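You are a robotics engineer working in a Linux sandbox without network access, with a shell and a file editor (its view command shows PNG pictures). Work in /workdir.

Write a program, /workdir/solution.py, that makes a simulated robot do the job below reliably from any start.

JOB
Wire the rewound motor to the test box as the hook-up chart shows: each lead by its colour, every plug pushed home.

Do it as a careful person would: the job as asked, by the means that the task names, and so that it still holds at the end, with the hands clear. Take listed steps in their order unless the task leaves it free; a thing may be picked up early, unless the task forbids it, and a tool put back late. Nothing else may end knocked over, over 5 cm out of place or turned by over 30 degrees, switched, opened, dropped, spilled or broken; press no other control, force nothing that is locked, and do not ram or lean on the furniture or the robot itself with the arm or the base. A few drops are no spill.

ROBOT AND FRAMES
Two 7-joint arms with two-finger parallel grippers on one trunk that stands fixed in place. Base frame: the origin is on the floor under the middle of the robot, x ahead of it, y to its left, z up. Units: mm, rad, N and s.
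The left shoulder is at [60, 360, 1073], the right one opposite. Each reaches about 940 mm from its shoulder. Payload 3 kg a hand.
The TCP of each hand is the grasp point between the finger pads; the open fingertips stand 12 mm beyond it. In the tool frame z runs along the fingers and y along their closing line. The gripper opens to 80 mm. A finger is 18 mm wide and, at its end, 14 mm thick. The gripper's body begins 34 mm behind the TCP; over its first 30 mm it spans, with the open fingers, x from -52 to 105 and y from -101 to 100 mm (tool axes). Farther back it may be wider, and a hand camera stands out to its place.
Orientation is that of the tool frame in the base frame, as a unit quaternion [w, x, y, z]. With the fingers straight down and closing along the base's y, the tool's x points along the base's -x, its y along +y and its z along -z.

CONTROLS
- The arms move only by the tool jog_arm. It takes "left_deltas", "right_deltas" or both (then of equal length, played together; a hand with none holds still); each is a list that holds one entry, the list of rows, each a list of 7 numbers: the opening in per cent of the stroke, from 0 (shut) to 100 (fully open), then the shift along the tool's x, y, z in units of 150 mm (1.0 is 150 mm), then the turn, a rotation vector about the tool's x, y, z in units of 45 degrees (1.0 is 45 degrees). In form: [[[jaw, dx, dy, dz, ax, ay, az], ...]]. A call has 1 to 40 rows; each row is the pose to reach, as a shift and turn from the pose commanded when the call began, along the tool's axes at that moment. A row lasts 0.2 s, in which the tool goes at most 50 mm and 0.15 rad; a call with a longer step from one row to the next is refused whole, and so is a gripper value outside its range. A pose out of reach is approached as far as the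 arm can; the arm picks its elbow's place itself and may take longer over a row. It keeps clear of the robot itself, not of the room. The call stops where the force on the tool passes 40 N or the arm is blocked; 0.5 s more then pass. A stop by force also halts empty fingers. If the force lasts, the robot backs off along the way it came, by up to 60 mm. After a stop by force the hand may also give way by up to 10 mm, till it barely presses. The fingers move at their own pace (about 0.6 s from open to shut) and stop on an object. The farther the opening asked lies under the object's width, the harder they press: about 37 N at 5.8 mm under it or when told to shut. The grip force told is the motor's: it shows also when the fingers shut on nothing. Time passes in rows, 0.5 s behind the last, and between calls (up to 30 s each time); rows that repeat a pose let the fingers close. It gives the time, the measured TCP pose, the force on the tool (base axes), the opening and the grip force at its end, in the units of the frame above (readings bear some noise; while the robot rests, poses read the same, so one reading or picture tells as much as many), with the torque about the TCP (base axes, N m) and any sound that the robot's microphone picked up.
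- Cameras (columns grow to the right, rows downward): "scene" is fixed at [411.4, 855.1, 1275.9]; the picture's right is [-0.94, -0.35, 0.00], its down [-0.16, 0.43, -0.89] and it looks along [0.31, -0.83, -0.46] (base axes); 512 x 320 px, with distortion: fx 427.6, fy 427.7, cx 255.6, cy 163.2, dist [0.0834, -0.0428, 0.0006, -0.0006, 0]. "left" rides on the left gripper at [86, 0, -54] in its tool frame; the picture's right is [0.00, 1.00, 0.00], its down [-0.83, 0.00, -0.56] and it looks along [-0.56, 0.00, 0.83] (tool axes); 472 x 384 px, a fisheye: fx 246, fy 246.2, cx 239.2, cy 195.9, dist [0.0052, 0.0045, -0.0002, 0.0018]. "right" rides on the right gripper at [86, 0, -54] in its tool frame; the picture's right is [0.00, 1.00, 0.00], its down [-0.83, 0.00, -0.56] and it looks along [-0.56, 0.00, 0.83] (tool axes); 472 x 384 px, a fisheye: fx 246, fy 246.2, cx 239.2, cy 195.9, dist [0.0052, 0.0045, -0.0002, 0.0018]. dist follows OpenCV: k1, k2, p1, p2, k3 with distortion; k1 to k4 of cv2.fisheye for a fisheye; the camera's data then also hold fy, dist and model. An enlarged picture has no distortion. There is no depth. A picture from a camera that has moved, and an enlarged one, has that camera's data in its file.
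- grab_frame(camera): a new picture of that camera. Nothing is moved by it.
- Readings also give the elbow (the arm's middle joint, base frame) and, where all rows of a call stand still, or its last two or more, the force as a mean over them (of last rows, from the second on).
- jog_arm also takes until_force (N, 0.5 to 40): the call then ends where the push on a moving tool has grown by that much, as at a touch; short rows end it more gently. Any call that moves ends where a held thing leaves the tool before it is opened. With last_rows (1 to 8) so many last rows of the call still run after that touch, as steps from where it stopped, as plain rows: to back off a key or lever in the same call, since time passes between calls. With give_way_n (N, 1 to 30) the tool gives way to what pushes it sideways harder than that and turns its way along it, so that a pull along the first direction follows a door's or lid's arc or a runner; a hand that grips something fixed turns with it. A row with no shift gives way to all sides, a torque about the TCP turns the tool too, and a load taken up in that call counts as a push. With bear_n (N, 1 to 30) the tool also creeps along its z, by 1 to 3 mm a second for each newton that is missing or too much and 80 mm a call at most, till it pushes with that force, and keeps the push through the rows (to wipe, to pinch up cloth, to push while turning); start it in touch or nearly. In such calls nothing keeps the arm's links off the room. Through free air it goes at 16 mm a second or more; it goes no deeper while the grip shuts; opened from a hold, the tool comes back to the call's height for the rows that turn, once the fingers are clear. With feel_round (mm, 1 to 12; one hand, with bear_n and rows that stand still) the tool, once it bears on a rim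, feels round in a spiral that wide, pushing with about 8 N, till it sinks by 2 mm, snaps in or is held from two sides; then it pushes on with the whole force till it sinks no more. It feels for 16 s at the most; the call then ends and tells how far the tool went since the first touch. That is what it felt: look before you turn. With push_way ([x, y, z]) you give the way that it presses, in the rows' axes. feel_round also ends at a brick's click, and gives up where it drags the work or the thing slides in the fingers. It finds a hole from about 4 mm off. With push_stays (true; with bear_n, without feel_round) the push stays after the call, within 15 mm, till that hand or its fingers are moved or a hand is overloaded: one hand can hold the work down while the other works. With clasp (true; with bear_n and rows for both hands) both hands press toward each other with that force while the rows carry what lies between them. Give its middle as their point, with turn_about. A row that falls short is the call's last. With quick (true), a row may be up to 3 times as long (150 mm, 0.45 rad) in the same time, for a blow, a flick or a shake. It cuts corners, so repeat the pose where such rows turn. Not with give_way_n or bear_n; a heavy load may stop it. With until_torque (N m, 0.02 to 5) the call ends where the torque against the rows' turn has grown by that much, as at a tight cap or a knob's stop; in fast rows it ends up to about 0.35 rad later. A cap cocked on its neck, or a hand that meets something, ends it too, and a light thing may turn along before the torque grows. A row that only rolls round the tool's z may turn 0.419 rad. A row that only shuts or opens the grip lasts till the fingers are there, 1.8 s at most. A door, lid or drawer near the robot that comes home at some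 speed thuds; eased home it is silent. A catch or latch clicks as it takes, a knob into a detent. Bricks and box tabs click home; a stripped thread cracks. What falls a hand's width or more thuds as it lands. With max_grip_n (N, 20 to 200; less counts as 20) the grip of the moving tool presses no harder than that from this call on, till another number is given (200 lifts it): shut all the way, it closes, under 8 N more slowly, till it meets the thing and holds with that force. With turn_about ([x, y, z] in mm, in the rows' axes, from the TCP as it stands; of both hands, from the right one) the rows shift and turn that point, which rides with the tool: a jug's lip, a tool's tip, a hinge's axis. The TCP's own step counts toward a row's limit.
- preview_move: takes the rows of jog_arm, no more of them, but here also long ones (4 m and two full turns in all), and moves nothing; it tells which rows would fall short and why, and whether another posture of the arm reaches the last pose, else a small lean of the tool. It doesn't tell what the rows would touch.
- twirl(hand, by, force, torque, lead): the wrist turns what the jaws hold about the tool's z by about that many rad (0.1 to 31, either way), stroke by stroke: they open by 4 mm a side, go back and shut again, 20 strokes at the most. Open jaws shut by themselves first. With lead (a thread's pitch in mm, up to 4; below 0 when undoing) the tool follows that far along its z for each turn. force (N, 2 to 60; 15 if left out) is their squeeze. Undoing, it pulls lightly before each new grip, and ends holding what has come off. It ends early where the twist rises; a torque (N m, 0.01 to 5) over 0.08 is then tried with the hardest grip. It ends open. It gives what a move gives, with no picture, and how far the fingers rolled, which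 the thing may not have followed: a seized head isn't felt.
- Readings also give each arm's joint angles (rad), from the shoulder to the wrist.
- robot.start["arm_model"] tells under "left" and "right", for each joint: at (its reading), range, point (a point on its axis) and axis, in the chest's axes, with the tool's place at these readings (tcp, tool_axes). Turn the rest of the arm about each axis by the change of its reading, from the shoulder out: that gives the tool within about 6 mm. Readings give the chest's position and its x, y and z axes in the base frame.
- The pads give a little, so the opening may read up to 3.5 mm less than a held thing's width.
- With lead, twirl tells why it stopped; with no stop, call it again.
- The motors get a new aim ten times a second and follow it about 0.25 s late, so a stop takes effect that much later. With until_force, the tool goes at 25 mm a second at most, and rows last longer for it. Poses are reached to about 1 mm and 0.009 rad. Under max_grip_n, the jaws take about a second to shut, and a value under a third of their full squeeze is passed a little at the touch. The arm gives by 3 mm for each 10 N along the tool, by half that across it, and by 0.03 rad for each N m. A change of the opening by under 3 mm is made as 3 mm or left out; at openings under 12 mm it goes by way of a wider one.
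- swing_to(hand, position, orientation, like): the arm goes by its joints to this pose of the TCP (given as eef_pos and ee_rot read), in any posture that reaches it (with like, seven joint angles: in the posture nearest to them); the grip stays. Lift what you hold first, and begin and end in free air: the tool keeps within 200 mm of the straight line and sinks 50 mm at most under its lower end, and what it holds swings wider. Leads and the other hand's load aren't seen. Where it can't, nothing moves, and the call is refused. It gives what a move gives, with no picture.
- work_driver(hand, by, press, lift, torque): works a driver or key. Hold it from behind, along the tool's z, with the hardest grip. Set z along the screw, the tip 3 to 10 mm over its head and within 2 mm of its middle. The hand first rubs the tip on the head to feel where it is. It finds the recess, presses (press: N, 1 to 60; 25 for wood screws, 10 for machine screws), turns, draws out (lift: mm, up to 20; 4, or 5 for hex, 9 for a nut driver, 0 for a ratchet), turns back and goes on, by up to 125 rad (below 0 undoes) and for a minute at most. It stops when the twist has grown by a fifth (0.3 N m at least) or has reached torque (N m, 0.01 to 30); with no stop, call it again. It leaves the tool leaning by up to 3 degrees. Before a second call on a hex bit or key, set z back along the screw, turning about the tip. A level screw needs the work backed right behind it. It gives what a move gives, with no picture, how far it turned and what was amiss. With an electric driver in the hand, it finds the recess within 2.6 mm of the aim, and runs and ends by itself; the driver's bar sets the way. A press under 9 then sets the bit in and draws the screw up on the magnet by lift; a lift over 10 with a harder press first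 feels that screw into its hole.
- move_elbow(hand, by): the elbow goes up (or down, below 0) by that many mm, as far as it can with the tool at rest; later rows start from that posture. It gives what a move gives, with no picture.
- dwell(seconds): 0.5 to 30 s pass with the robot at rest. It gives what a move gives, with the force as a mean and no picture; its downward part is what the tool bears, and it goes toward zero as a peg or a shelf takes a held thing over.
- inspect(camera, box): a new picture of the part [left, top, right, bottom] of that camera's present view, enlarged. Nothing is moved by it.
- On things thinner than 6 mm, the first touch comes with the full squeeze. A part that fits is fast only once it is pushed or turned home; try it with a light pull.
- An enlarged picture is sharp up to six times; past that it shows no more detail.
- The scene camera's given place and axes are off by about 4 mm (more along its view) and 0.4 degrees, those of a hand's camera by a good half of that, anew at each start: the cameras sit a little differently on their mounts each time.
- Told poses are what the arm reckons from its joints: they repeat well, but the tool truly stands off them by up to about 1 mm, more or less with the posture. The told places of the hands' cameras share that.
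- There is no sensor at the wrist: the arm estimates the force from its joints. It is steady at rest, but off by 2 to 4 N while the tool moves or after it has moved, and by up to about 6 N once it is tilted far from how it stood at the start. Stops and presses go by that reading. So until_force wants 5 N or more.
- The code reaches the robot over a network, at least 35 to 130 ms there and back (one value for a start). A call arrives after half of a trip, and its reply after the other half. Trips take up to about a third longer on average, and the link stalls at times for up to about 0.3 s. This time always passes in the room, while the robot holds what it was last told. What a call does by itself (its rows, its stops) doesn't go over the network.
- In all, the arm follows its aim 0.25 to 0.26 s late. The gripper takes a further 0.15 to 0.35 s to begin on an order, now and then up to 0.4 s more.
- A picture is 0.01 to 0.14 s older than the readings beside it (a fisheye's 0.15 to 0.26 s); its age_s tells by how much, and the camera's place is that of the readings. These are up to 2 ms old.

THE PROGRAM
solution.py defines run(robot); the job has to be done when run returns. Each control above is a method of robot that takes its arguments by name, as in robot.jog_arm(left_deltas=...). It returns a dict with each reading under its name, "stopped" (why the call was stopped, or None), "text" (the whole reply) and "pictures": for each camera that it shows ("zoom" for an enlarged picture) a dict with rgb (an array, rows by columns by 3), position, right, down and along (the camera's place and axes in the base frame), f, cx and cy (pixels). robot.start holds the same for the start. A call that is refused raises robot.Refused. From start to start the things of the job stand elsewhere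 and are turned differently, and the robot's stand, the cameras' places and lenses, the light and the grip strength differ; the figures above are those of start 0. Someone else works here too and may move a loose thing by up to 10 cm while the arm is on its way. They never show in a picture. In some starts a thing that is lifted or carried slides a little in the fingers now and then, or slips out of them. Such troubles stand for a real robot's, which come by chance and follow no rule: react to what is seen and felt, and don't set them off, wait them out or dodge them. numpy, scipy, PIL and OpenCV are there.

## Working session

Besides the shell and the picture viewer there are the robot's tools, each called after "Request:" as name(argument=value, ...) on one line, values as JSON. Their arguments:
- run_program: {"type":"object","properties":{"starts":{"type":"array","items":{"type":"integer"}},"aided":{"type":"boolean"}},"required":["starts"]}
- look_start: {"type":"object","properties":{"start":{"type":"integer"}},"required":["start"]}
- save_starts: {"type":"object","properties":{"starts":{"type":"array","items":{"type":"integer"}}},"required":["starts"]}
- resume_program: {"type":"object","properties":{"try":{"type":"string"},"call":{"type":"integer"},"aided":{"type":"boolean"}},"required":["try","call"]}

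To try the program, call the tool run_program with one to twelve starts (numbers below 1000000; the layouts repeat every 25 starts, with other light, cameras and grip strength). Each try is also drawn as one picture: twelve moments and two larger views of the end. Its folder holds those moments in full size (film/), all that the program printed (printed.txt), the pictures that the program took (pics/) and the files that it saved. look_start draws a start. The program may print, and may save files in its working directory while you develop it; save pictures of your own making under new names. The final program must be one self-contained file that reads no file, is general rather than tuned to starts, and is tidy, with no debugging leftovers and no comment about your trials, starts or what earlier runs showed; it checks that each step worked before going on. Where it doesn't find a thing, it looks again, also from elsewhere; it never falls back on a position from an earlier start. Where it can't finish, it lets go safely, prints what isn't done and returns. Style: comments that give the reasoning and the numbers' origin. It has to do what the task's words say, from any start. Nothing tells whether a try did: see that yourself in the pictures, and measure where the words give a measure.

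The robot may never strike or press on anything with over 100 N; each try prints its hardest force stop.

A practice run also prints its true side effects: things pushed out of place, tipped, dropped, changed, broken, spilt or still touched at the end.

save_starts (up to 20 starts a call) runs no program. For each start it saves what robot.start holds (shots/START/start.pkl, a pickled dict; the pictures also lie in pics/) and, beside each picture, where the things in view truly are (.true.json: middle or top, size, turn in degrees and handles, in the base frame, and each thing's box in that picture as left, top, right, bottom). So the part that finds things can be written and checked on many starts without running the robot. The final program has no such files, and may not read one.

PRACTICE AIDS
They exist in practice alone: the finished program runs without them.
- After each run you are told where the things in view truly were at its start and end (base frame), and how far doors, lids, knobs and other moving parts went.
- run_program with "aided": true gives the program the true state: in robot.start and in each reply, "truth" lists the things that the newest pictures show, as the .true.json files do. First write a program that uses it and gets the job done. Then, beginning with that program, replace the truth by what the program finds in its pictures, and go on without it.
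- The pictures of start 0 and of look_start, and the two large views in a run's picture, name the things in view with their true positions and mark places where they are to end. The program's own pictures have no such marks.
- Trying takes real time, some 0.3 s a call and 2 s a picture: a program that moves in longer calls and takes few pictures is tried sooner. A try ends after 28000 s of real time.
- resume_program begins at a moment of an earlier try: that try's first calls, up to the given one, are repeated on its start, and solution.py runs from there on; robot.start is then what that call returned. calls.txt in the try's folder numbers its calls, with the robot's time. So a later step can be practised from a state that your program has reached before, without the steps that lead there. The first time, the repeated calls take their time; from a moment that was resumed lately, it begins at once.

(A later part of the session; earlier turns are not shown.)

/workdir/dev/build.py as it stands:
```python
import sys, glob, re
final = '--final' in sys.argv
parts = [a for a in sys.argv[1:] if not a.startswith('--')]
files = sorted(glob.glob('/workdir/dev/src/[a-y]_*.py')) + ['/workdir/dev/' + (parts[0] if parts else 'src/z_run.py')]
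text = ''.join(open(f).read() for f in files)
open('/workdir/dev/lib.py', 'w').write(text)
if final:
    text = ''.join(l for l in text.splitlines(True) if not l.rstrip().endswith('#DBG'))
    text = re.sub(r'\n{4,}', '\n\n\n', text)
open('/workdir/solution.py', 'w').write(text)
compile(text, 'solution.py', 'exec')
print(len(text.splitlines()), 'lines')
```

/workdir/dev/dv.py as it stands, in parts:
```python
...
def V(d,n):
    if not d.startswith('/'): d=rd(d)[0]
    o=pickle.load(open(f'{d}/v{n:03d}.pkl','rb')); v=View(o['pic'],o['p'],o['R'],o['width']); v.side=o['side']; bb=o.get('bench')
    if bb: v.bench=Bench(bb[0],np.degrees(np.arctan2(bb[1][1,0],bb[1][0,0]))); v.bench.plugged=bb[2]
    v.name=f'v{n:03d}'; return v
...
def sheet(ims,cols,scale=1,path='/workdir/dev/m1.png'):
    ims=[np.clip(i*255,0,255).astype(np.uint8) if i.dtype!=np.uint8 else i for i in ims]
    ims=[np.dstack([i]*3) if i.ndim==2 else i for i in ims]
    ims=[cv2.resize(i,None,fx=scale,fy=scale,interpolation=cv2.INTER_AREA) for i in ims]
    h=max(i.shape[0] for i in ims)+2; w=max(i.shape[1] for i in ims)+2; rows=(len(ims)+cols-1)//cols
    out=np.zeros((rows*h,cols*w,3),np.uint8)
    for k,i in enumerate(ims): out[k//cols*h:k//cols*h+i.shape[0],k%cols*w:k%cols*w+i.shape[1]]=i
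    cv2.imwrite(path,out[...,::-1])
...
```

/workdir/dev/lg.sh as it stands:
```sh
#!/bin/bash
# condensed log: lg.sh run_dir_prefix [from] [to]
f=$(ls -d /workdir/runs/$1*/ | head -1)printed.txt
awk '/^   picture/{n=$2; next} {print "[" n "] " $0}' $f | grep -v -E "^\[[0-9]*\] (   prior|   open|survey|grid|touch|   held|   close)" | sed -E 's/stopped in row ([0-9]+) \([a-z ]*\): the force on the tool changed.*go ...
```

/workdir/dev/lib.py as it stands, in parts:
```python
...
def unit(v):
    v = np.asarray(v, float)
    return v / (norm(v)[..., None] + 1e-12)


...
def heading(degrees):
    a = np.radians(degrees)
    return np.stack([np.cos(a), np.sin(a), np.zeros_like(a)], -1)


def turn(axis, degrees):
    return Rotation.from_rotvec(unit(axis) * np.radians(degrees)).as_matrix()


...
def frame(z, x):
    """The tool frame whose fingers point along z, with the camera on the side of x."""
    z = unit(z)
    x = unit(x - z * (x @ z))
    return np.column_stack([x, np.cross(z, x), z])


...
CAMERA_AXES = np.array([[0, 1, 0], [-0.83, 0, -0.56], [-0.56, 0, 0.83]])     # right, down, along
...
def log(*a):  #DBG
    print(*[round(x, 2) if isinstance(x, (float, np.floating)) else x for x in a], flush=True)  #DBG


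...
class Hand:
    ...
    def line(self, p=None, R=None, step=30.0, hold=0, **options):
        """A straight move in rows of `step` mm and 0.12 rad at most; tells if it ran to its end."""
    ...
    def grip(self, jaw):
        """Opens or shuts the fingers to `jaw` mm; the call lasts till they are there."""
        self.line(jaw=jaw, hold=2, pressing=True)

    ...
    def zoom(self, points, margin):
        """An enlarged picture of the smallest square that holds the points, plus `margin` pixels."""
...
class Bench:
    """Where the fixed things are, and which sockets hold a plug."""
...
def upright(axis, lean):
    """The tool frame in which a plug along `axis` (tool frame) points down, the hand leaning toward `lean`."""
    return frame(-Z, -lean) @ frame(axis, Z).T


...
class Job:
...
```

```bash
cd /workdir/dev && cat > e3.py <<'EOF'


def run(robot):
    job = Job(robot)
    b = job.bench = job.left.bench = job.right.bench = Bench(np.array([644.82,-53.32,759.8]), 0.0)
    hand = job.right; hand.jaw = 0
    tip = np.array([22.13,-2.47,35.3]); lean = heading(199.); side = np.cross(Z, lean)
    hole = hand.p + hand.R @ tip - np.array([0.79,0.59,-4.86])
    def show(s):
        d = hand.p + hand.R @ tip - hole
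        log(s, np.array([d @ lean, d @ side, d[2]]), 'F', np.array([hand.force @ lean, hand.force @ side, hand.force[2]]), 'snap' in hand.text, hand.width)
    show('start'); log(hand.q)
    stem = hand.p + hand.R @ (tip * (1, 0, 1))
    hand.grip(18)
    R = upright(turn(Y, 32) @ Z, lean)
    hand.line(stem + 39 * Z + 4 * lean, R, hold=1)
    hand.grip(0)
    tip = (stem - hand.p) @ hand.R + tip * Y
    show('regrasp')
    hand.line(hand.aim - 11 * Z + 2 * lean, pressing=True, hold=2); show('11')
    a = hand.aim
    for m in (2, 4, 6):
        for k in range(0, 360, 90):
            if 'snap' in hand.text: return
            hand.line(a + m * turn(Z, k) @ lean, pressing=True, hold=1); show((m, k))
    hand.zoom([hole - 5 * Z, hole + 60 * Z], 10)
EOF
python build.py e3.py; for r in 009 010 011 012 015; do echo == $r; grep -v -E "picture|^(left|right|chest|time)" ../runs/${r}_start0/printed.txt | cut -c1-150 | tail -22; done
```

```text
1070 lines
== 009
[614.9 193.7 897.8] [ 0.15 -0.05 -0.99] [1.6, 1.478, -1.576, 2.114, 1.606, 1.419, 2.072] [133.0, 43.0, 1101.9] None
[614.8 190.7 898.9] [ 0.15 -0.05 -0.99] [1.604, 1.403, -1.546, 2.11, 1.555, 1.354, 2.077] [132.0, 46.0, 1124.1] None
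[ 639.6 -229.6  829.6] [ 1.    0.   -0.09] [0.319, 0.574, -0.003, 2.36, -2.817, 1.288, -0.061] [288.9, -284.9, 1293.0] None
[639.7  79.8 830.6] [ 1.    0.   -0.09] [0.6, 0.864, 0.241, 1.787, -2.332, 1.25, -0.487] [290.0, -179.0, 1217.0] None
== 010
move left [498.9 399.4 998.2] err [-1.1 -0.6 -1.8] 0.004 F [1.0, 0.4, -0.8] w 79.9 0.0 None
move right [ 619.7 -269.3  900.3] err [-0.3  0.7  0.3] 0.006 F [1.1, 0.4, -0.8] w 22.7 0.1 None
move right [ 679.5 -268.9  850.5] err [ 0.81 -0.25 -0.5 ] 0.005 F [1.2, -0.9, 0.9] w 22.7 0.0 None
move right [ 678.6 -268.7  743.5] err [-0.09 -0.05  0.5 ] 0.003 F [1.3, 0.0, 0.4] w 22.7 0.1 None
move right [ 678.1 -268.9  738.9] err [-0.59 -0.25 -0.1 ] 0.008 F [0.2, 0.2, 0.8] w 22.7 0.1 None
move right [ 678.8 -268.4  733.6] err [0.11 0.25 2.6 ] 0.003 F [0.5, -0.2, 0.6] w 22.7 0.1 stopped in row 3 (right hand): the force on the tool change
move right [ 678.9 -268.4  733.6] err [0.1 0.  0. ] 0.0 F [0.7, -0.2, 0.3] w 11.3 36.9 None
tip in tool [-37.28   0.13   7.54] [-1. -0. -0.]
move right [ 678.4 -268.8  830.5] err [-0.29 -0.15 -0.5 ] 0.007 F [1.5, 0.2, -0.5] w 11.3 36.9 None
move right [ 630.4 -149.6  879.7] err [ 0.4  0.4 -0.3] 0.008 F [1.0, 0.9, -1.6] w 11.3 36.9 None
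move right [ 632.8 -126.2  874.7] err [ -5.86 -56.93  17.42] 0.568 F [0.9, 0.5, -2.1] w 11.3 37.4 None
move right [639.1   9.2 838.4] err [ 0.44 -1.53  1.12] 0.018 F [1.4, 0.4, -2.5] w 11.3 37.6 None
[1.628, 1.724, -0.979, 1.628, 1.583, -0.565, -2.971]
move right [638.8   9.5 838.7] err [ 0.14 -1.23 26.42] 0.018 F [0.7, 0.6, -2.3] w 11.3 37.5 None
move right [638.9   9.3 835.7] err [ 0.24 -1.43 34.42] 0.018 F [1.2, 1.1, -2.4] w 11.3 36.3 None
== 011
[-0.05  0.58  0.2   1.92 -0.17  0.66 -3.15] [[ 678.47 -268.89  830.54]] [ 678.3 -268.9  830.5]
[ 1.07  0.79 -0.34  1.95 -2.22  1.12 -0.18] [0.]
lin [ 638.47 -222.89  785.86] [ 665.09 -175.69  888.05]
81.6 [ 0.35  0.55  0.09  1.8  -0.73  1.03 -2.3 ] [0.358, 0.55, 0.075, 1.799, -0.721, 1.03, -2.309] [ 664.9 -176.2  887.9] []
lin [ 650.33 -153.08  800.57] [651.87 -82.48 893.65]
83.6 [ 0.75  0.59 -0.1   1.88 -1.38  1.07 -1.38] [0.745, 0.595, -0.093, 1.876, -1.386, 1.082, -1.379] [651.7 -82.  893.7] []
lin [638.66  10.73 847.28] [638.66  10.73 847.28]
86.0 [ 1.07  0.79 -0.34  1.95 -2.22  1.12 -0.18] [1.061, 0.791, -0.33, 1.951, -2.231, 1.122, -0.183] [638.9  10.5 846.9] []
[-0.66  0.93 30.82] [1.054, 0.838, -0.314, 1.923, -2.211, 1.136, -0.168] [2.0, 0.7, -1.5]
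[-0.16 -1.07 14.62] [1.049, 0.878, -0.311, 1.904, -2.22, 1.147, -0.154] [1.4, 1.1, -1.9]
[0.24 0.69 8.42] [1.045, 0.895, -0.305, 1.888, -2.215, 1.15, -0.15] [2.3, 0.8, -2.4]
[ 0.49 -0.81  3.41] [1.042, 0.906, -0.302, 1.881, -2.208, 1.152, -0.147] [1.4, 0.1, -2.3]
== 012
[0, 1.5, 12] 1 1 e [-0.51 -0.91 -0.07] [1.8, 1.4, -2.1] 109.0 [] None
[0, 1.2, 12] 1 1 e [-0.45 -0.78 -0.06] [1.7, 1.5, -2.1] 110.0 [] None
[0, 0.9, 12] 1 1 e [-0.45 -0.38 -0.06] [1.9, 1.5, -2.1] 111.0 [] None
[0, 0.6, 12] 1 1 e [-0.51 -0.01 -0.07] [1.7, 1.5, -2.1] 111.9 [] None
[0, 0, 12] 1 1 e [ 0.09 -0.11  0.03] [1.9, 1.0, -3.2] 112.9 [] None
[0.3, 0, 12] 1 1 e [-0.15 -0.11  0.04] [1.8, 1.1, -2.7] 113.9 [] None
[0.6, 0, 12] 1 1 e [ 0.39 -0.01 -0.07] [1.5, 1.6, -2.2] 114.8 [] None
[0.9, 0, 12] 1 1 e [-0.01  0.09 -0.07] [1.4, 1.6, -2.4] 115.8 [] None
[1.5, 0, 12] 1 1 e [-0.55 -0.08 -0.16] [1.6, 1.7, -2.2] 116.7 [] None
[1.2, 0, 12] 1 1 e [-0.25  0.09 -0.06] [1.4, 1.8, -2.2] 117.7 [] None
[0.9, 0, 12] 1 1 e [ 0.05  0.09 -0.06] [1.5, 1.9, -2.5] 118.7 [] None
[0.6, 0, 12] 1 1 e [ 0.29 -0.01 -0.07] [1.4, 1.9, -2.3] 119.6 [] None
[0, 0, 12] 1 1 e [-0.05 -0.38 -0.16] [2.2, 1.2, -2.9] 120.6 [] None
[0.5, 0, 6] 3 0 e [-0.21 -0.21 -0.47] [1.4, 2.3, -2.8] 121.7 [] None
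[0.5, 0, 3] 3 0 e [-0.31 -0.01  0.13] [1.3, 1.8, -2.4] 122.9 [] None
[0.5, 0, 0] 3 0 e [-0.21 -0.31 -0.07] [2.1, 1.6, -2.6] 124.1 [] None
[0.5, 0, -3] 3 0 e [ 1.   -0.01  1.55] [2.8, 1.4, 0.6] 125.2 [] None
[0.5, 0, -6] 3 0 e [1.35 0.09 1.86] [3.7, 0.4, 2.0] 126.4 [] None
[0.5, 0, -9] 3 0 e [ 1.65 -0.27  1.46] [2.1, 1.6, 2.7] 127.5 [] None
[0.5, 0, -9] 1 20 e [ 3.08  0.15 -7.62] [-3.9, -4.1, 28.5] 132.4 ['heard: snap'] None
heard: snap
[  3.58   0.15 -16.72] [-3.8, -4.2, 28.0]
== 015
start [ 2.71  0.03 -5.07] F [3.  0.1 3.7] give [0. 0. 0.] False [0. 0. 0.]
regrasp [ 2.74  2.35 -5.03] F [ 1.6  0.1 -0.9] give [ 0.   0.1 -0.5] False [0. 0. 0.]
0 [ 2.81  2.25 -5.12] F [ 0.5 -0.1  2.6] give [0.  0.  1.4] False [ 0.   -0.11  0.  ]
1 [ 2.8   2.26 -5.41] F [-0.7 -0.5  5.5] give [0.12 0.04 3.1 ] False [ 0.03 -0.25 -0.11]
2 [ 2.74  2.33 -6.09] F [ 0.3 -1.   8. ] give [0.38 0.16 4.4 ] False [ 0.14 -0.47 -0.08]
3 [ 2.76  2.33 -6.09] F [-0.4 -1.3 11. ] give [0.64 0.38 6.4 ] False [ 0.14 -0.5  -0.08]
4 [ 2.61  2.43 -7.57] F [-2.  -1.6 11.6] give [0.74 0.76 6.9 ] False [ 0.14 -0.72 -0.08]
5 [ 2.65  2.43 -7.75] F [ 0.1 -0.8 13. ] give [1.36 1.1  8.7 ] False [ 0.14 -0.94 -0.08]
6 [ 2.57  2.43 -7.85] F [-1.  -1.3 16.7] give [ 1.56  1.28 10.6 ] False [ 0.14 -0.98 -0.08]
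7 [ 2.68  2.5  -8.11] F [ 0.5 -1.3 18.8] give [ 1.98  1.56 12.3 ] False [ 0.22 -1.31  0.06]
8 [ 2.68  2.43 -8.11] F [-1.5 -0.4 22.1] give [ 2.2   1.84 14.3 ] False [ 0.14 -1.31 -0.08]
9 [ 2.77  2.45 -8.2 ] F [-2.7 -0.9 26. ] give [ 2.82  2.04 16.2 ] False [ 0.   -1.45  0.  ]
10 [ 2.71  2.45 -8.58] F [-0.6 -1.3 26.9] give [ 3.48  2.24 16.73] False [ 0.   -1.67  0.  ]
11 [  1.57   2.11 -12.7 ] F [ 1.5  1.6 19.9] give [ 2.92  2.12 13.29] False [ 0.08 -1.45  0.14]
12 [  1.54   2.15 -12.79] F [ 1.  -0.7 23.4] give [ 2.84  1.92 15.19] False [ 0.   -1.56  0.  ]
13 [  1.18   1.91 -17.01] F [ 0.9  2.7 18.7] give [ 2.76  1.78 12.7 ] True [ 0.08 -1.31  0.14]
heard: snap
```

Request:
resume_program(try="runs/018_start0", call=51)

```text
start 0: the program ran to its end; ended at 85 s after 17 calls; force stops 1, the hardest at 41 N; side effects: test white lead a is still touched; picture: runs/021_start0/film.png
truly, at the start (base frame, mm): red test lead middle [614.0, 246.0, 722.0]; red plug middle [560.0, 155.0, 726.0], turned -13.0 degrees; red plug middle [602.0, 141.0, 726.0], turned 148.0 degrees; blue test lead middle [604.0, -404.0, 723.0]; blue plug middle [575.0, -303.0, 726.0], turned 173.0 degrees; blue plug middle [619.0, -300.0, 726.0], turned 116.0 degrees; yellow test lead middle [691.0, 324.0, 722.0]; yellow plug middle [655.0, 225.0, 726.0], turned -5.0 degrees; yellow plug middle [698.0, 219.0, 726.0], turned 164.0 degrees; black test lead middle [679.0, -416.0, 723.0]; black plug middle [665.0, -311.0, 726.0], turned 165.0 degrees; black plug middle [709.0, -315.0, 726.0], turned 5.0 degrees; green test lead middle [799.0, 270.0, 722.0]; green plug middle [795.0, 165.0, 726.0], turned 15.0 degrees; green plug middle [838.0, 172.0, 726.0], turned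 -176.0 degrees; white test lead middle [757.0, -358.0, 723.0]
truly, at the end (base frame, mm): red test lead middle [614.0, 246.0, 722.0]; red plug middle [560.0, 155.0, 726.0], turned -13.0 degrees; red plug middle [602.0, 141.0, 726.0], turned 148.0 degrees; blue test lead middle [604.0, -404.0, 723.0]; blue plug middle [575.0, -303.0, 726.0], turned 173.0 degrees; blue plug middle [619.0, -300.0, 726.0], turned 116.0 degrees; yellow test lead middle [691.0, 324.0, 722.0]; yellow plug middle [655.0, 225.0, 726.0], turned -5.0 degrees; yellow plug middle [698.0, 219.0, 726.0], turned 164.0 degrees; black test lead middle [679.0, -416.0, 723.0]; black plug middle [665.0, -311.0, 726.0], turned 165.0 degrees; black plug middle [709.0, -315.0, 726.0], turned 5.0 degrees; green test lead middle [799.0, 270.0, 722.0]; green plug middle [795.0, 165.0, 726.0], turned 15.0 degrees; green plug middle [838.0, 172.0, 726.0], turned -176.0 degrees; white test lead middle [800.0, -199.0, 789.0]
start [-0.94 -0.3  -4.86] F [-1.72  2.07  3.7 ] False 10.9
[ 0.51  0.95 -0.09  1.39  2.44 -0.06 -2.31]
regrasp [-0.91 -0.3  -4.88] F [-1.08 -0.37 -0.2 ] False 10.2
11 [-1.49 -0.37 -5.21] F [ 0.82 -0.39 16.5 ] False 10.1
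(2, 0) [-1.73 -0.41 -5.28] F [-3.42 -0.41 17.2 ] False 10.2
(2, 90) [-1.74 -0.34 -5.3 ] F [ 2.06 -2.61 18.8 ] False 10.2
(2, 180) [-1.76 -0.4  -5.32] F [ 5.15 -0.08 16.3 ] False 10.1
(2, 270) [-1.78 -0.54 -5.4 ] F [ 1.16  2.46 16.2 ] False 10.1
(4, 0) [-0.18 -0.52 -4.98] F [-6.91 -1.32 13.4 ] False 10.2
(4, 90) [-0.16 -0.52 -4.93] F [ 6.83 -6.58 17.7 ] False 10.1
(4, 180) [-0.43 -0.83 -5.06] F [20.07 -1.3  19.2 ] False 10.1
(4, 270) [-0.76 -1.24 -5.2 ] F [ 5.43  5.01 16.8 ] False 9.9
(6, 0) [ 2.55 -1.05 -5.28] F [-4.68  0.24 15.4 ] False 10.1
(6, 90) [ 2.75 -1.04 -5.26] F [15.66 -9.2  18.  ] False 10.1
   stopped right [ 754.5 -112.2  791.1] stopped in row 2 (right hand): the force on the tool passed its limit at 41 N (the readings are from after the stop); the commanded pose is now the measured one [-2.7  1.   2.7]
(6, 180) [ 2.31 -0.89 -5.27] F [ 2.23 -1.82  2.7 ] False 9.8
(6, 270) [ 1.7  -1.41 -5.31] F [18.97  5.63 22.4 ] False 9.9
   picture 1 right t 85.3
```

```bash
cd /workdir/dev && python -c "
from dv import *
ims=[V('021',1).rgb, V('019',1).rgb]
import glob
fs=sorted(glob.glob('/workdir/runs/018_start0/v*.pkl')); print(len(fs))
ims+= [V('018',n).rgb for n in (len(fs)-3,len(fs)-2,len(fs)-1,len(fs))]
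print([i.shape for i in ims])
sheet(ims,3,0.7)
"; ls /workdir/runs/021_start0/film; ./lg.sh 018
```

```text
20
[(472, 472, 3), (472, 472, 3), (472, 472, 3), (472, 472, 3), (472, 472, 3), (472, 472, 3)]
00_67s.png
01_67s.png
02_73s.png
03_73s.png
04_73s.png
05_79s.png
06_79s.png
07_84s.png
08_84s.png
09_84s.png
10_85s.png
11_85s.png
[8] search white [ 787.14 -264.37 725.8 ] [<white [ 766.6 -258.7 725.8] yaw 72 s 0.96>, <white [ 808.6 -272.4 725.8] yaw 71 s 0.94>]
[8] pick right <white [ 766.6 -258.7 725.8] yaw 72 s 0.96> <grip 44 skew 0 open 26>
[10] gripped 10.9 z 0.24
[10] rest [ 780.13 -337.23 725.8 ]
[14] hole [ 1.6 0.58 -0.47] 0.65 tilt [ 0. -0. -1.]
[14] poke 0 0 [ 0.79 0.59 -4.86] [ 2.5 -1.2 3.6]
[15] pushed 0 [ 1.28 -0.03 -7.3 ] [3.4 1.6 0.5] []
[15] pushed 2 [-0.73 -0.44 -7.44] [ 1.8 0.2 11. ] []
[15] pushed 4 [-0.84 -0.42 -7.44] [ 5.6 0.6 10.8] []
[18] search red [582.21 150.23 725.8 ] [<red [560.6 158.3 725.8] yaw -108 s 0.96>, <red [602.1 144.6 725.8] yaw -107 s 0.95>]
[18] pick left <red [560.6 158.3 725.8] yaw -108 s 0.96> <grip 44 skew 0 open 26>
[20] gripped 10.8 z 0.14
[20] rest [601.13 166.01 725.8 ]
[20] Traceback (most recent call last):
[20] File "solution.py", line 302, in swing
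[20] self.read(self.robot.swing_to(hand=self.side, position=p.tolist(), orientation=[w, x, y, z], like=q.tolist()))
[20] ~~~~~~~~~~~~~~~~~~~^^^^^^^^^^^^^^^^^^^^^^^^^^^^^^^^^^^^^^^^^^^^^^^^^^^^^^^^^^^^^^^^^^^^^^^^^^^^^^^^
[20] return self._answer()
[20] ~~~~~~~~~~~~^^
[20] raise Refused(got["refused"])
[20] Refused: it found no way there; nothing moved
[20] 
[20] During handling of the above exception, another exception occurred:
[20] 
[20] Traceback (most recent call last):
[20] File "<frozen runpy>", line 203, in _run_module_as_main
[20] File "<frozen runpy>", line 88, in _run_code
[20] got = runpy.run_path("solution.py")["run"](Robot())
[20] File "solution.py", line 1074, in run
[20] job.advance('red', MOTOR)
[20] ~~~~~~~~~~~^^^^^^^^^^^^^^
[20] File "solution.py", line 1035, in advance
[20] return self.plug_in(hand, plug, grip, row, leans[hand])
[20] ~~~~~~~~~~~~^^^^^^^^^^^^^^^^^^^^^^^^^^^^^^^^^^^^
[20] File "solution.py", line 1006, in plug_in
[20] hand.travel(bench, spot + 220 * Z - R @ tip, R, 150)
[20] ~~~~~~~~~~~^^^^^^^^^^^^^^^^^^^^^^^^^^^^^^^^^^^^^^^^^
[20] File "solution.py", line 352, in travel
[20] self.swing(end, R, q1)
[20] ~~~~~~~~~~^^^^^^^^^^^^
[20] File "solution.py", line 304, in swing
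[20] raise Trouble(f"the {self.side} arm cannot swing there: {refusal}")
[20] <run_path>.Trouble: the left arm cannot swing there: it found no way there; nothing moved
```

View /workdir/dev/m1.png

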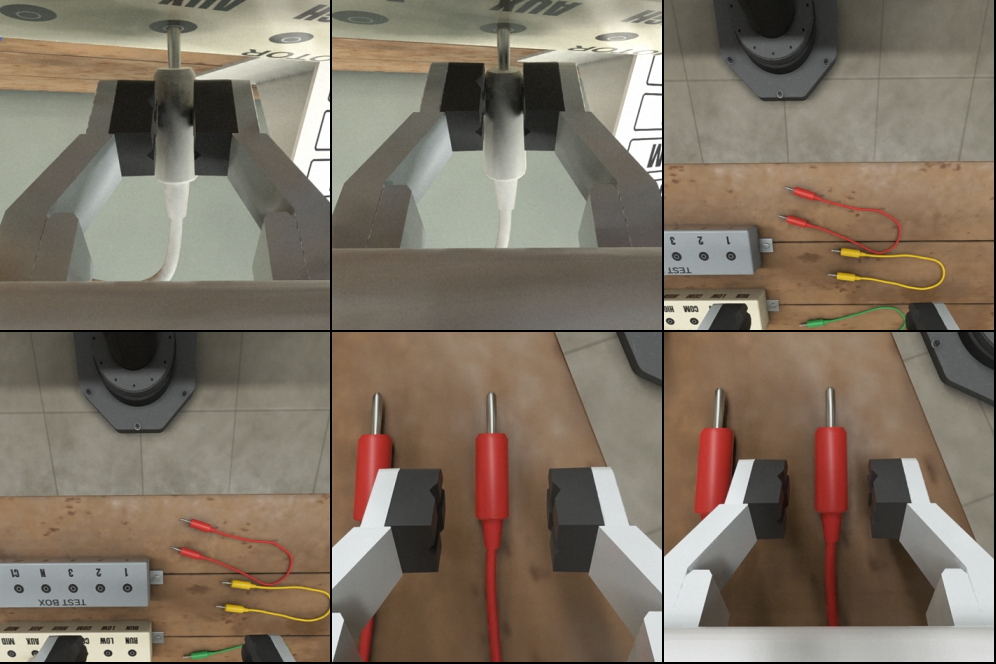

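```bash
cd /workdir/dev && cat > e3.py <<'EOF'


def run(robot):
    job = Job(robot)
    b = job.bench = job.left.bench = job.right.bench = Bench(np.array([644.82,-53.32,759.8]), 0.0)
    hand = job.right; hand.jaw = 0
    tip = np.array([22.13,-2.47,35.3]); lean = heading(199.); side = np.cross(Z, lean)
    hole = hand.p + hand.R @ tip - np.array([0.79,0.59,-4.86])
    def show(s):
        d = hand.p + hand.R @ tip - hole
        log(s, np.array([d @ lean, d @ side, d[2]]), 'F', np.array([hand.force @ lean, hand.force @ side, hand.force[2]]), 'snap' in hand.text, hand.width)
    show('start'); log(hand.q)
    stem = hand.p + hand.R @ (tip * (1, 0, 1))
    hand.grip(18)
    R = upright(turn(Y, 32) @ Z, lean)
    hand.zoom([hole - 5 * Z, hole + 60 * Z], 10)
    hand.line(stem + 48 * Z - R @ (9, 0, 12.5), R, hold=1)
    hand.zoom([hole - 5 * Z, hole + 60 * Z], 10)
    hand.grip(0)
    tip = (stem - hand.p) @ hand.R + tip * Y
    show('regrasp')
    hand.zoom([hole - 5 * Z, hole + 60 * Z], 10)
    for k in range(18):
        hand.line(hand.aim - 2 * Z + 0.3 * lean, pressing=True, hold=2); show(k)
        if 'snap' in hand.text or hand.stopped: break
        if k == 7: hand.zoom([hole - 5 * Z, hole + 60 * Z], 10)
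    hand.zoom([hole - 5 * Z, hole + 60 * Z], 10)
EOF
python build.py e3.py
```

```text
1071 lines
```

Request:
resume_program(try="runs/018_start0", call=51)

```text
start 0: the program ran to its end; ended at 89 s after 22 calls; force stops 1, the hardest at 42 N; side effects: test white lead a is still touched; picture: runs/022_start0/film.png
truly, at the start (base frame, mm): red test lead middle [614.0, 246.0, 722.0]; red plug middle [560.0, 155.0, 726.0], turned -13.0 degrees; red plug middle [602.0, 141.0, 726.0], turned 148.0 degrees; blue test lead middle [604.0, -404.0, 723.0]; blue plug middle [575.0, -303.0, 726.0], turned 173.0 degrees; blue plug middle [619.0, -300.0, 726.0], turned 116.0 degrees; yellow test lead middle [691.0, 324.0, 722.0]; yellow plug middle [655.0, 225.0, 726.0], turned -5.0 degrees; yellow plug middle [698.0, 219.0, 726.0], turned 164.0 degrees; black test lead middle [679.0, -416.0, 723.0]; black plug middle [665.0, -311.0, 726.0], turned 165.0 degrees; black plug middle [709.0, -315.0, 726.0], turned 5.0 degrees; green test lead middle [799.0, 270.0, 722.0]; green plug middle [795.0, 165.0, 726.0], turned 15.0 degrees; green plug middle [838.0, 172.0, 726.0], turned -176.0 degrees; white test lead middle [757.0, -358.0, 723.0]
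truly, at the end (base frame, mm): red test lead middle [614.0, 246.0, 722.0]; red plug middle [560.0, 155.0, 726.0], turned -13.0 degrees; red plug middle [602.0, 141.0, 726.0], turned 148.0 degrees; blue test lead middle [604.0, -404.0, 723.0]; blue plug middle [575.0, -303.0, 726.0], turned 173.0 degrees; blue plug middle [619.0, -300.0, 726.0], turned 116.0 degrees; yellow test lead middle [691.0, 324.0, 722.0]; yellow plug middle [655.0, 225.0, 726.0], turned -5.0 degrees; yellow plug middle [698.0, 219.0, 726.0], turned 164.0 degrees; black test lead middle [679.0, -416.0, 723.0]; black plug middle [665.0, -311.0, 726.0], turned 165.0 degrees; black plug middle [709.0, -315.0, 726.0], turned 5.0 degrees; green test lead middle [799.0, 270.0, 722.0]; green plug middle [795.0, 165.0, 726.0], turned 15.0 degrees; green plug middle [838.0, 172.0, 726.0], turned -176.0 degrees; white test lead middle [808.0, -199.0, 789.0]
start [-0.94 -0.3  -4.86] F [-1.72  2.07  3.7 ] False 10.9
[ 0.51  0.95 -0.09  1.39  2.44 -0.06 -2.31]
   picture 1 right t 69.1
   picture 2 right t 71.4
regrasp [-0.93 -0.3  -4.88] F [-0.47  0.8  -1.1 ] False 4.9
   picture 3 right t 73.0
0 [-0.78 -0.29 -5.38] F [-1.8   0.62  0.2 ] False 4.9
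1 [-0.97 -0.23 -5.68] F [-0.6  -0.22  2.3 ] False 4.9
2 [-0.98 -0.19 -5.79] F [-1.24 -0.21  6.3 ] False 4.9
3 [-1.07 -0.08 -5.78] F [-0.64 -0.63  9.4 ] False 4.9
4 [-1.36 -0.15 -5.89] F [ 0.84 -1.24 12.7 ] False 4.9
5 [-1.55 -0.02 -5.89] F [-1.06 -1.22 15.3 ] False 4.8
6 [-1.68 -0.01 -5.88] F [-0.54 -0.34 18.8 ] False 4.8
7 [-1.82 -0.   -5.88] F [ 0.81 -1.34 22.3 ] False 4.8
   picture 4 right t 82.3
8 [-1.98 -0.06 -5.98] F [-1.93 -0.08 23.7 ] False 4.8
9 [-2.09 -0.06 -5.98] F [-0.87 -1.29 27.1 ] False 4.8
10 [-2.39 -0.11 -5.97] F [-0.07 -0.19 30.6 ] False 4.8
11 [-2.39 -0.14 -6.07] F [ 1.34 -1.63 33.9 ] False 4.8
12 [-2.62 -0.   -6.07] F [-0.21 -1.83 36.8 ] False 4.8
   stopped right [ 762.9 -110.2  814.8] stopped in row 3 (right hand): the force on the tool passed its limit at 42 N (the readings are from after the stop); the commanded pose is now the measured one [-0.6  0.4  1.9]
13 [-3.16  0.36 -5.86] F [ 0.44 -0.57  1.9 ] False 4.9
   picture 5 right t 89.2
```

```bash
cd /workdir/dev && python -c "
from dv import *
ims=[V('022',n).rgb for n in range(1,6)]
sheet(ims,3,0.7)
"
```

```text
(no output)
```

View /workdir/dev/m1.png

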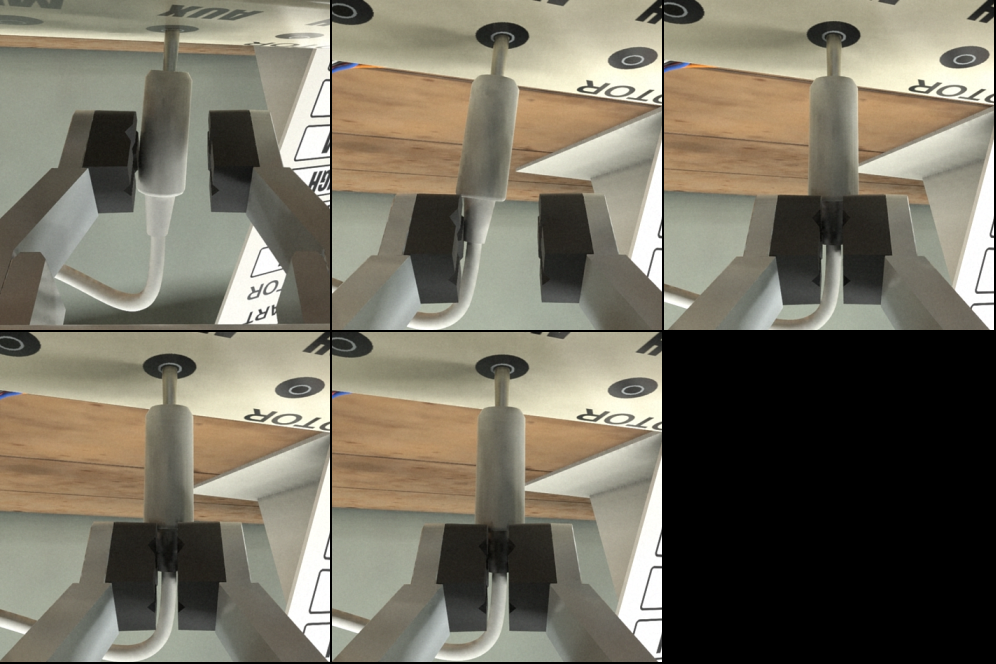

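```bash
cd /workdir/runs && for r in 014_start0 016_start0 017_start0 017_start1; do echo == $r; grep -E "=====|hole|poke|pushed|pick|TROUBLE" $r/printed.txt | sed -E 's/ +/ /g' | awk '/poke/{last=$0; n++; next} {if(last){print last " (" n ")"; last=""; n=0}; print}' | cut -c1-120 | grep -v pick; done
```

```text
== 014_start0
 hole [0.36 1.08 0.18] 0.81 tilt [-0. 0. -1.]
 poke 1 0 [ 2.71 0.03 -5.07] [3. 0.1 3.7] (2)
 pushed 8.81 [ 2.86 0.42 -8.81] [-11.3 -0.3 28.3] []
 pushed 8.8 [ 2.96 0.42 -8.8 ] [-11.8 -0.6 30. ] []
 hole [-0.25 1.21 0.46] 0.81 tilt [ 0. 0. -1.]
 poke 0 0 [ 1.61 -0.18 -4.65] [3.1 0.9 2. ] (1)
 pushed 7.15 [ 3.1 0.62 -7.15] [-6. -0.5 26.9] []
 pushed 7.23 [ 3.27 0.69 -7.23] [-7.5 -0.8 30.3] []
 hole [ 2.07 1.21 -1. ] 0.75 tilt [ 0. -0. -1.]
 poke 0 0 [ 0.29 0.09 -4.22] [0.2 0.4 4.8] (1)
 pushed 15.58 [ 0.98 0.66 -15.58] [-8.3 -1.2 27.7] ['heard: snap']
 hole [ 3.7 2.69 -1.81] 0.48 tilt [-0. -0. -1.]
 poke 0 0 [ 0.33 0.37 -4.88] [1.7 0.8 5.7] (1)
 pushed 15.05 [ 0.45 -0.71 -15.05] [1.5 0.6 2.2] ['heard: snap']
 hole [ 2.22 2.83 -1.46] 0.72 tilt [ 0. -0. -1.]
 poke 0 0 [ 0.98 -0.29 -5.23] [0.9 2. 4.5] (1)
 pushed 15.81 [ 1.23 -0.56 -15.81] [-6. 8.6 28.1] ['heard: snap']
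 hole [ 2.37 2.84 -1.39] 0.83 tilt [ 0. -0.01 -1. ]
 poke 1 0 [ 0.58 -0.41 -5.78] [1.3 1.6 4.9] (2)
 pushed 16.24 [ 1.38 -0.22 -16.24] [-6.5 10.4 28.3] ['heard: snap']
== 016_start0
===== yellow 1
 hole [ 1.91 3.03 -1.36] 0.83 tilt [ 0. 0. -1.]
 poke -1 0 [-0.64 -0.58 -4.76] [ 4.4 -0.7 4.6] (3)
 pushed 0 [ 1. 0.07 -15.75] [ 4.7 2.9 29.2] ['heard: snap']
===== yellow 0
TROUBLE the yellow plug is no longer there
===== black 1
TROUBLE the black plug is no longer there
===== red 1
 hole [ 2.64 2.5 -1.98] 0.75 tilt [-0. -0. -1.]
 poke 0 0 [ 0.11 0.07 -4.09] [ 1. -0.9 6.5] (1)
 pushed 0 [ -3.02 1.29 -15.97] [ 2.8 -0.7 2.3] ['heard: snap']
===== red 0
TROUBLE no hand can take a red plug as it lies
===== white 1
 hole [ 2.05 0.59 -0.42] 0.54 tilt [ 0. 0. -1.]
 poke 0 0 [ 0.59 0.01 -5.15] [1.4 1. 3.2] (1)
 pushed 0 [ 0.23 2.22 -7.65] [-6.1 0.1 30.9] []
 pushed 3 [-0.36 2.16 -7.73] [-6.9 0.8 28.3] []
 pushed 5 [-0.52 2.07 -7.73] [-6.3 -0.9 27.6] []
===== white 0
TROUBLE no hand can take a white plug as it lies
===== green 1
 hole [ 2.31 2.66 -1.61] 0.73 tilt [-0. -0. -1.]
 poke 0 0 [ 0.61 -0.04 -4.83] [ 1.1 -0.8 6.8] (1)
 pushed 0 [ 0.17 0.94 -16.2 ] [ 1. -1.2 29.3] ['heard: snap']
===== green 0
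TROUBLE no hand can take a green plug as it lies
===== blue 1
 hole [ 0.77 -0.02 0.22] 0.8 tilt [-0. 0. -1.]
 poke 0 0 [ 1.38 0.45 -4.69] [3.6 3.2 1.7] (1)
 pushed 0 [ 0.11 3.33 -16.37] [-0.8 2.8 29.3] ['heard: snap']
===== blue 0
 hole [2.02 5.94 5.43] 0.69 tilt [-0. 0. -1.]
 poke 0 0 [ 0.87 0.06 -5.84] [3.7 1.5 0.7] (1)
 pushed 0 [ 1.59 0.18 -18.41] [ 0.7 -0.4 28.8] ['heard: snap']
== 017_start0
===== yellow 1
 hole [ 1.68 3.05 -1.26] 0.46 tilt [-0. -0.01 -1. ]
 poke 0 0 [ 0.81 -0.01 -5.63] [ 1. -0.2 6.3] (1)
 pushed 0 [ 0.24 -0.57 -15.96] [-3.5 0. 5.3] ['heard: snap']
===== yellow 0
 hole [2.4 3.12 1.97] 0.42 tilt [-0.01 -0. -1. ]
 poke -1 0 [ 0.56 0.41 -3.63] [2.3 3.6 9.5] (3)
 pushed 0 [ -1.07 0.43 -21.97] [2.5 1.6 1.6] ['heard: snap']
===== black 1
 hole [-0.31 -0.5 -0.04] 0.43 tilt [-0. 0. -1.]
 poke 0 0 [ 1.26 0.86 -4.68] [3.5 0.8 2.8] (1)
 pushed 0 [ 1.48 1.02 -12.35] [-0.5 1.8 2.2] []
 pushed 2 [ 3.01 1.05 -16.63] [-0.7 0.6 2.8] ['heard: snap']
===== black 0
TROUBLE no posture reaches the place
===== black 0
TROUBLE no posture reaches the place
===== black 0
TROUBLE no posture reaches the place
===== black 0
TROUBLE no posture reaches the place
===== black 0
TROUBLE no posture reaches the place
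===== red 1
 hole [ 1.52 3.11 -1.47] 0.48 tilt [-0. -0. -1.]
 poke 0 0 [ 0.4 -0.34 -4.77] [ 3.1 -1.1 6.4] (1)
 pushed 0 [ 0.95 -0.67 -15.8 ] [ 1.5 -2.6 2.5] ['heard: snap']
===== red 0
 hole [2.36 3.62 2.21] 0.53 tilt [-0. -0.01 -1. ]
 poke 0 0 [ 0.49 0.15 -3.15] [ 1.9 4.1 12.3] (1)
 pushed 0 [ -0.23 0.11 -22.8 ] [-1.8 1.2 6.4] ['heard: snap']
===== white 1
 hole [ 0.94 0.35 -0.25] 0.48 tilt [ 0. -0. -1.]
 poke 0 0 [ 1.05 0.55 -4.56] [ 6.2 -0.7 2.4] (1)
 pushed 0 [ 0.91 1.1 -6.44] [1.1 0.6 0.7] []
 pushed 2 [ -0.59 0.23 -14.57] [ 1.1 0.3 -0.8] []
 pushed 4 [ -1.87 -0.01 -15.18] [ 2.2 1.2 -1.8] []
===== white 0
TROUBLE no hand can take a white plug as it lies
===== white 0
TROUBLE no hand can take a white plug as it lies
===== white 0
TROUBLE no hand can take a white plug as it lies
===== white 0
TROUBLE no hand can take a white plug as it lies
===== white 0
TROUBLE no hand can take a white plug as it lies
===== green 1
 hole [-0.22 4.51 -1.04] 0.74 tilt [-0. -0.01 -1. ]
 poke -3 0 [-3. 1.01 -1.38] [-1.4 1.6 13.5] (11)
TROUBLE the pin did not find the hole
===== green 1
 hole [ 0.66 3.78 -1.07] 0.68 tilt [-0. -0.01 -1. ]
 poke 0 0 [ 0.97 -1.11 -5.11] [2.6 0.6 6.2] (1)
 pushed 0 [ 1.36 -1.05 -16.95] [5.6 0.7 4.1] ['heard: snap']
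===== green 0
 hole [2.31 3.28 1.43] 0.41 tilt [ 0. -0. -1.]
 poke 0 0 [ 0.57 0.02 -5.95] [3.9 1.4 7.3] (1)
 pushed 0 [ 2.27 0.17 -19.62] [4.1 0.5 2.9] ['heard: snap']
===== blue 1
 hole [ 0.9 0.28 -0.2 ] 0.73 tilt [ 0. 0. -1.]
 poke 0 0 [ 0.95 0.36 -4.48] [3. 2.6 3.5] (1)
 pushed 0 [ 0.96 0.85 -6.5 ] [0.6 0.3 0.8] []
 pushed 2 [ -2.05 0.7 -18.78] [-0.8 -0.2 5.2] ['heard: snap']
===== blue 0
TROUBLE the fingers did not close on the blue plug alone
===== blue 0
TROUBLE the fingers did not close on the blue plug alone
===== blue 0
TROUBLE the fingers did not close on the blue plug alone
===== blue 0
TROUBLE the fingers did not close on the blue plug alone
===== blue 0
TROUBLE the fingers did not close on the blue plug alone
== 017_start1
===== yellow 1
===== yellow 1
 hole [-1.25 0.54 2.48] 0.41 tilt [ 0. -0.01 -1. ]
 poke 0 0 [ 1.49 0.37 -4.81] [1.6 3.4 5.7] (1)
 pushed 0 [ 2.07 1.37 -16.35] [1.7 4.9 3. ] ['heard: snap']
===== yellow 0
===== yellow 0
 hole [5.15 0.67 3.38] 0.52 tilt [-0. -0.01 -1. ]
 poke -3 0 [-2.33 -0.94 0.44] [-6.1 5.6 14.7] (11)
TROUBLE the pin did not find the hole
===== yellow 0
TROUBLE the left arm was stopped on its way
===== yellow 0
TROUBLE no hand can take a yellow plug as it lies
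===== black 1
 hole [-0.17 1.01 1.93] 0.62 tilt [-0. 0. -1.]
 poke 0 0 [ 0.34 -0.07 -4.67] [1.6 2.8 7.5] (1)
 pushed 0 [ 0.71 0.45 -15.97] [-1.5 3.7 4.5] ['heard: snap']
===== black 0
TROUBLE no loose black plug is in sight
===== black 0
TROUBLE no loose black plug is in sight
===== black 0
TROUBLE no loose black plug is in sight
===== black 0
TROUBLE no loose black plug is in sight
===== black 0
TROUBLE no loose black plug is in sight
===== red 1
 hole [ 3.5 3.52 -0.99] 0.62 tilt [ 0. 0. -1.]
 poke 0 0 [ 0.1 -0.05 -5.25] [0.4 0.8 6. ] (1)
 pushed 0 [ 1.02 -0.59 -16.09] [-2.1 -0.4 2. ] ['heard: snap']
===== red 0
 hole [5.42 0.46 2.77] 0.39 tilt [-0. -0. -1.]
 poke 0 0 [ 0.13 -0.18 -5.57] [-1.3 0.8 3.6] (1)
 pushed 0 [ 1.74 -0.03 -17.66] [-3.3 4.1 5.4] ['heard: snap']
===== white 1
 hole [-2.63 -0.47 3.28] 0.55 tilt [ 0. -0. -1.]
 poke 0 0 [ 0.13 1.71 -6.21] [2.8 4.6 3. ] (1)
 pushed 0 [ -1.9 1.81 -26.25] [-1.4 3.1 26.7] []
 pushed 2 [ -1.99 -0.11 -26.27] [0.2 0. 5.2] []
 pushed 4 [ 0.67 -1.16 -25.47] [1. 0.3 5. ] []
===== white 0
TROUBLE no hand can take a white plug as it lies
===== white 0
TROUBLE no hand can take a white plug as it lies
===== white 0
TROUBLE no hand can take a white plug as it lies
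===== white 0
TROUBLE no hand can take a white plug as it lies
===== white 0
TROUBLE no hand can take a white plug as it lies
===== green 1
 hole [ 2.9 3.64 -1.04] 0.73 tilt [ 0. 0.01 -1. ]
 poke 1 0 [ 0.67 -0.27 -6. ] [3.2 0. 2.9] (2)
 pushed 0 [ 1.24 -0.53 -12.04] [0.2 1.5 2. ] []
 pushed 2 [ 2.39 -0.84 -16.54] [-4.5 2.7 2.6] ['heard: snap']
===== green 0
TROUBLE no hand can take a green plug as it lies
===== green 0
TROUBLE no hand can take a green plug as it lies
===== green 0
TROUBLE no hand can take a green plug as it lies
===== green 0
TROUBLE no hand can take a green plug as it lies
===== green 0
TROUBLE no hand can take a green plug as it lies
===== blue 1
 hole [-2.58 -0.57 2.6 ] 0.65 tilt [-0. -0. -1.]
 poke 1 0 [ 1.72 1.38 -6.1 ] [3.8 5.5 2.9] (2)
 pushed 0 [ 3.18 1.49 -16.63] [0.8 3.3 3. ] ['heard: snap']
===== blue 0
 hole [-0.65 3.52 5.91] 0.31 tilt [ 0. 0. -1.]
 poke 0 0 [ 0.71 -0.29 -6.59] [2.8 4.8 2. ] (1)
 pushed 0 [ 2.27 -0.09 -20.04] [6.4 6.7 1. ] ['heard: snap']
```

```bash
cd /workdir/dev && cat spy.py; cat > e3.py <<'EOF'


def spy(robot, point, half, name):
    pic = robot.start['pictures']['scene']
    c = np.array([pic['right'], pic['down'], pic['along']]) @ (point - np.array(pic['position']))
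    r2 = (c[0] ** 2 + c[1] ** 2) / c[2] ** 2
    u, v = c[:2] / c[2] * (1 + 0.08 * r2) * pic['f'] + (pic['cx'], pic['cy'])
    z = robot.inspect(camera='scene', box=[int(u - half), int(v - half * .625), int(u + half), int(v + half * .625)])['pictures']['zoom']
    cv2.imwrite(name, z['rgb'][..., ::-1])


def run(robot):
    job = Job(robot)
    b = job.bench = job.left.bench = job.right.bench = Bench(np.array([644.82,-53.32,759.8]), 0.0)
    hand = job.right; hand.jaw = 0
    tip = np.array([22.13,-2.47,35.3]); lean = heading(199.); side = np.cross(Z, lean)
    hole = hand.p + hand.R @ tip - np.array([0.79,0.59,-4.86])
    def show(s):
        d = hand.p + hand.R @ tip - hole
        log(s, np.array([d @ lean, d @ side, d[2]]), 'F', np.array([hand.force @ lean, hand.force @ side, hand.force[2]]), 'snap' in hand.text, hand.width)
    show('start'); log(hand.q)
    left = job.left; left.bench = b
    # the left hand's camera watches from the side
    eye = hole - 170 * side + 45 * Z
    look = unit(hole + 15 * Z - eye)
    Rc = frame(look, -Z)       # camera: z along, x = down
    Rl = np.column_stack([Rc[:, 1] * -1, Rc[:, 0], Rc[:, 2]])
    Rl = np.column_stack([np.cross(Rc[:, 0], Rc[:, 2]), Rc[:, 0], Rc[:, 2]]) @ CAMERA_AXES
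    log(np.linalg.det(Rl), Rl)
    spy(robot, hole + 20 * Z, 42, 'spy0.png') if 'scene' in robot.start['pictures'] else log('no scene')
    stem = hand.p + hand.R @ (tip * (1, 0, 1))
    hand.grip(18)
    R = upright(turn(Y, 32) @ Z, lean)
    hand.line(stem + 48 * Z - R @ (9, 0, 12.5), R, hold=1)
    hand.grip(0)
    tip = (stem - hand.p) @ hand.R + tip * Y
    show('regrasp')
    z = robot.inspect(camera='scene', box=[230, 130, 316, 184])['pictures']['zoom']; cv2.imwrite('spy1.png', z['rgb'][..., ::-1])
    hand.line(hand.aim - 18 * Z + 3.5 * lean, pressing=True, hold=2); show('push')
    a = hand.aim
    for m in (2, 4, 6, 8, 10, 12, 8, 4, 0, -4, -8):
        if 'snap' in hand.text or hand.stopped: break
        hand.line(a + m * lean, pressing=True, hold=1); show(m)
    z = robot.inspect(camera='scene', box=[230, 130, 316, 184])['pictures']['zoom']; cv2.imwrite('spy2.png', z['rgb'][..., ::-1])
    hand.zoom([hole - 5 * Z, hole + 60 * Z], 10)
EOF
python build.py e3.py
```

```text
def spy(robot, point, half=70, name=''):
    s = View(robot.start['pictures']['scene'], np.zeros(3), np.eye(3), 0) if not hasattr(spy, 's') else spy.s
    spy.s = s
    u = np.clip(s.project(point), half, np.array([512, 320]) - half)
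    pic = robot.inspect(camera='scene', box=[int(v) for v in (*(u - half), *(u + half))])['pictures']['zoom']
    spy.n = getattr(spy, 'n', 0) + 1
    log('spy', spy.n, name)
    cv2.imwrite(f'spy{spy.n:02d}.png', pic['rgb'][..., ::-1])
1089 lines
```

Request:
resume_program(try="runs/018_start0", call=51)

```text
start 0: the program ran to its end; ended at 77 s after 10 calls; force stops 0; side effects: test white lead a is still touched; picture: runs/023_start0/film.png
truly, at the start (base frame, mm): red test lead middle [614.0, 246.0, 722.0]; red plug middle [560.0, 155.0, 726.0], turned -13.0 degrees; red plug middle [602.0, 141.0, 726.0], turned 148.0 degrees; blue test lead middle [604.0, -404.0, 723.0]; blue plug middle [575.0, -303.0, 726.0], turned 173.0 degrees; blue plug middle [619.0, -300.0, 726.0], turned 116.0 degrees; yellow test lead middle [691.0, 324.0, 722.0]; yellow plug middle [655.0, 225.0, 726.0], turned -5.0 degrees; yellow plug middle [698.0, 219.0, 726.0], turned 164.0 degrees; black test lead middle [679.0, -416.0, 723.0]; black plug middle [665.0, -311.0, 726.0], turned 165.0 degrees; black plug middle [709.0, -315.0, 726.0], turned 5.0 degrees; green test lead middle [799.0, 270.0, 722.0]; green plug middle [795.0, 165.0, 726.0], turned 15.0 degrees; green plug middle [838.0, 172.0, 726.0], turned -176.0 degrees; white test lead middle [757.0, -358.0, 723.0]
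truly, at the end (base frame, mm): red test lead middle [614.0, 246.0, 722.0]; red plug middle [560.0, 155.0, 726.0], turned -13.0 degrees; red plug middle [602.0, 141.0, 726.0], turned 148.0 degrees; blue test lead middle [604.0, -404.0, 723.0]; blue plug middle [575.0, -303.0, 726.0], turned 173.0 degrees; blue plug middle [619.0, -300.0, 726.0], turned 116.0 degrees; yellow test lead middle [691.0, 324.0, 722.0]; yellow plug middle [655.0, 225.0, 726.0], turned -5.0 degrees; yellow plug middle [698.0, 219.0, 726.0], turned 164.0 degrees; black test lead middle [679.0, -416.0, 723.0]; black plug middle [665.0, -311.0, 726.0], turned 165.0 degrees; black plug middle [709.0, -315.0, 726.0], turned 5.0 degrees; green test lead middle [799.0, 270.0, 722.0]; green plug middle [795.0, 165.0, 726.0], turned 15.0 degrees; green plug middle [838.0, 172.0, 726.0], turned -176.0 degrees; white test lead middle [798.0, -201.0, 781.0]
start [-0.94 -0.3  -4.86] F [-1.72  2.07  3.7 ] False 10.9
[ 0.51  0.95 -0.09  1.39  2.44 -0.06 -2.31]
1.0 [[-0.13 -0.95  0.3 ]
 [ 0.39 -0.33 -0.86]
 [ 0.91 -0.    0.41]]
no scene
regrasp [-0.93 -0.3  -4.88] F [ 0.39  0.82 -1.2 ] False 5.0
push [-1.84 -0.78 -5.98] F [-0.1  -0.92 26.8 ] False 4.8
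2 [-0.02 -0.36 -6.17] F [-2.23 -1.24 25.8 ] False 5.0
4 [  5.09  -0.92 -12.68] F [ 3.97 -1.37 17.5 ] False 5.3
6 [  5.81  -0.72 -15.68] F [-1.01  0.14 10.4 ] True 5.3
   picture 1 right t 77.0
```

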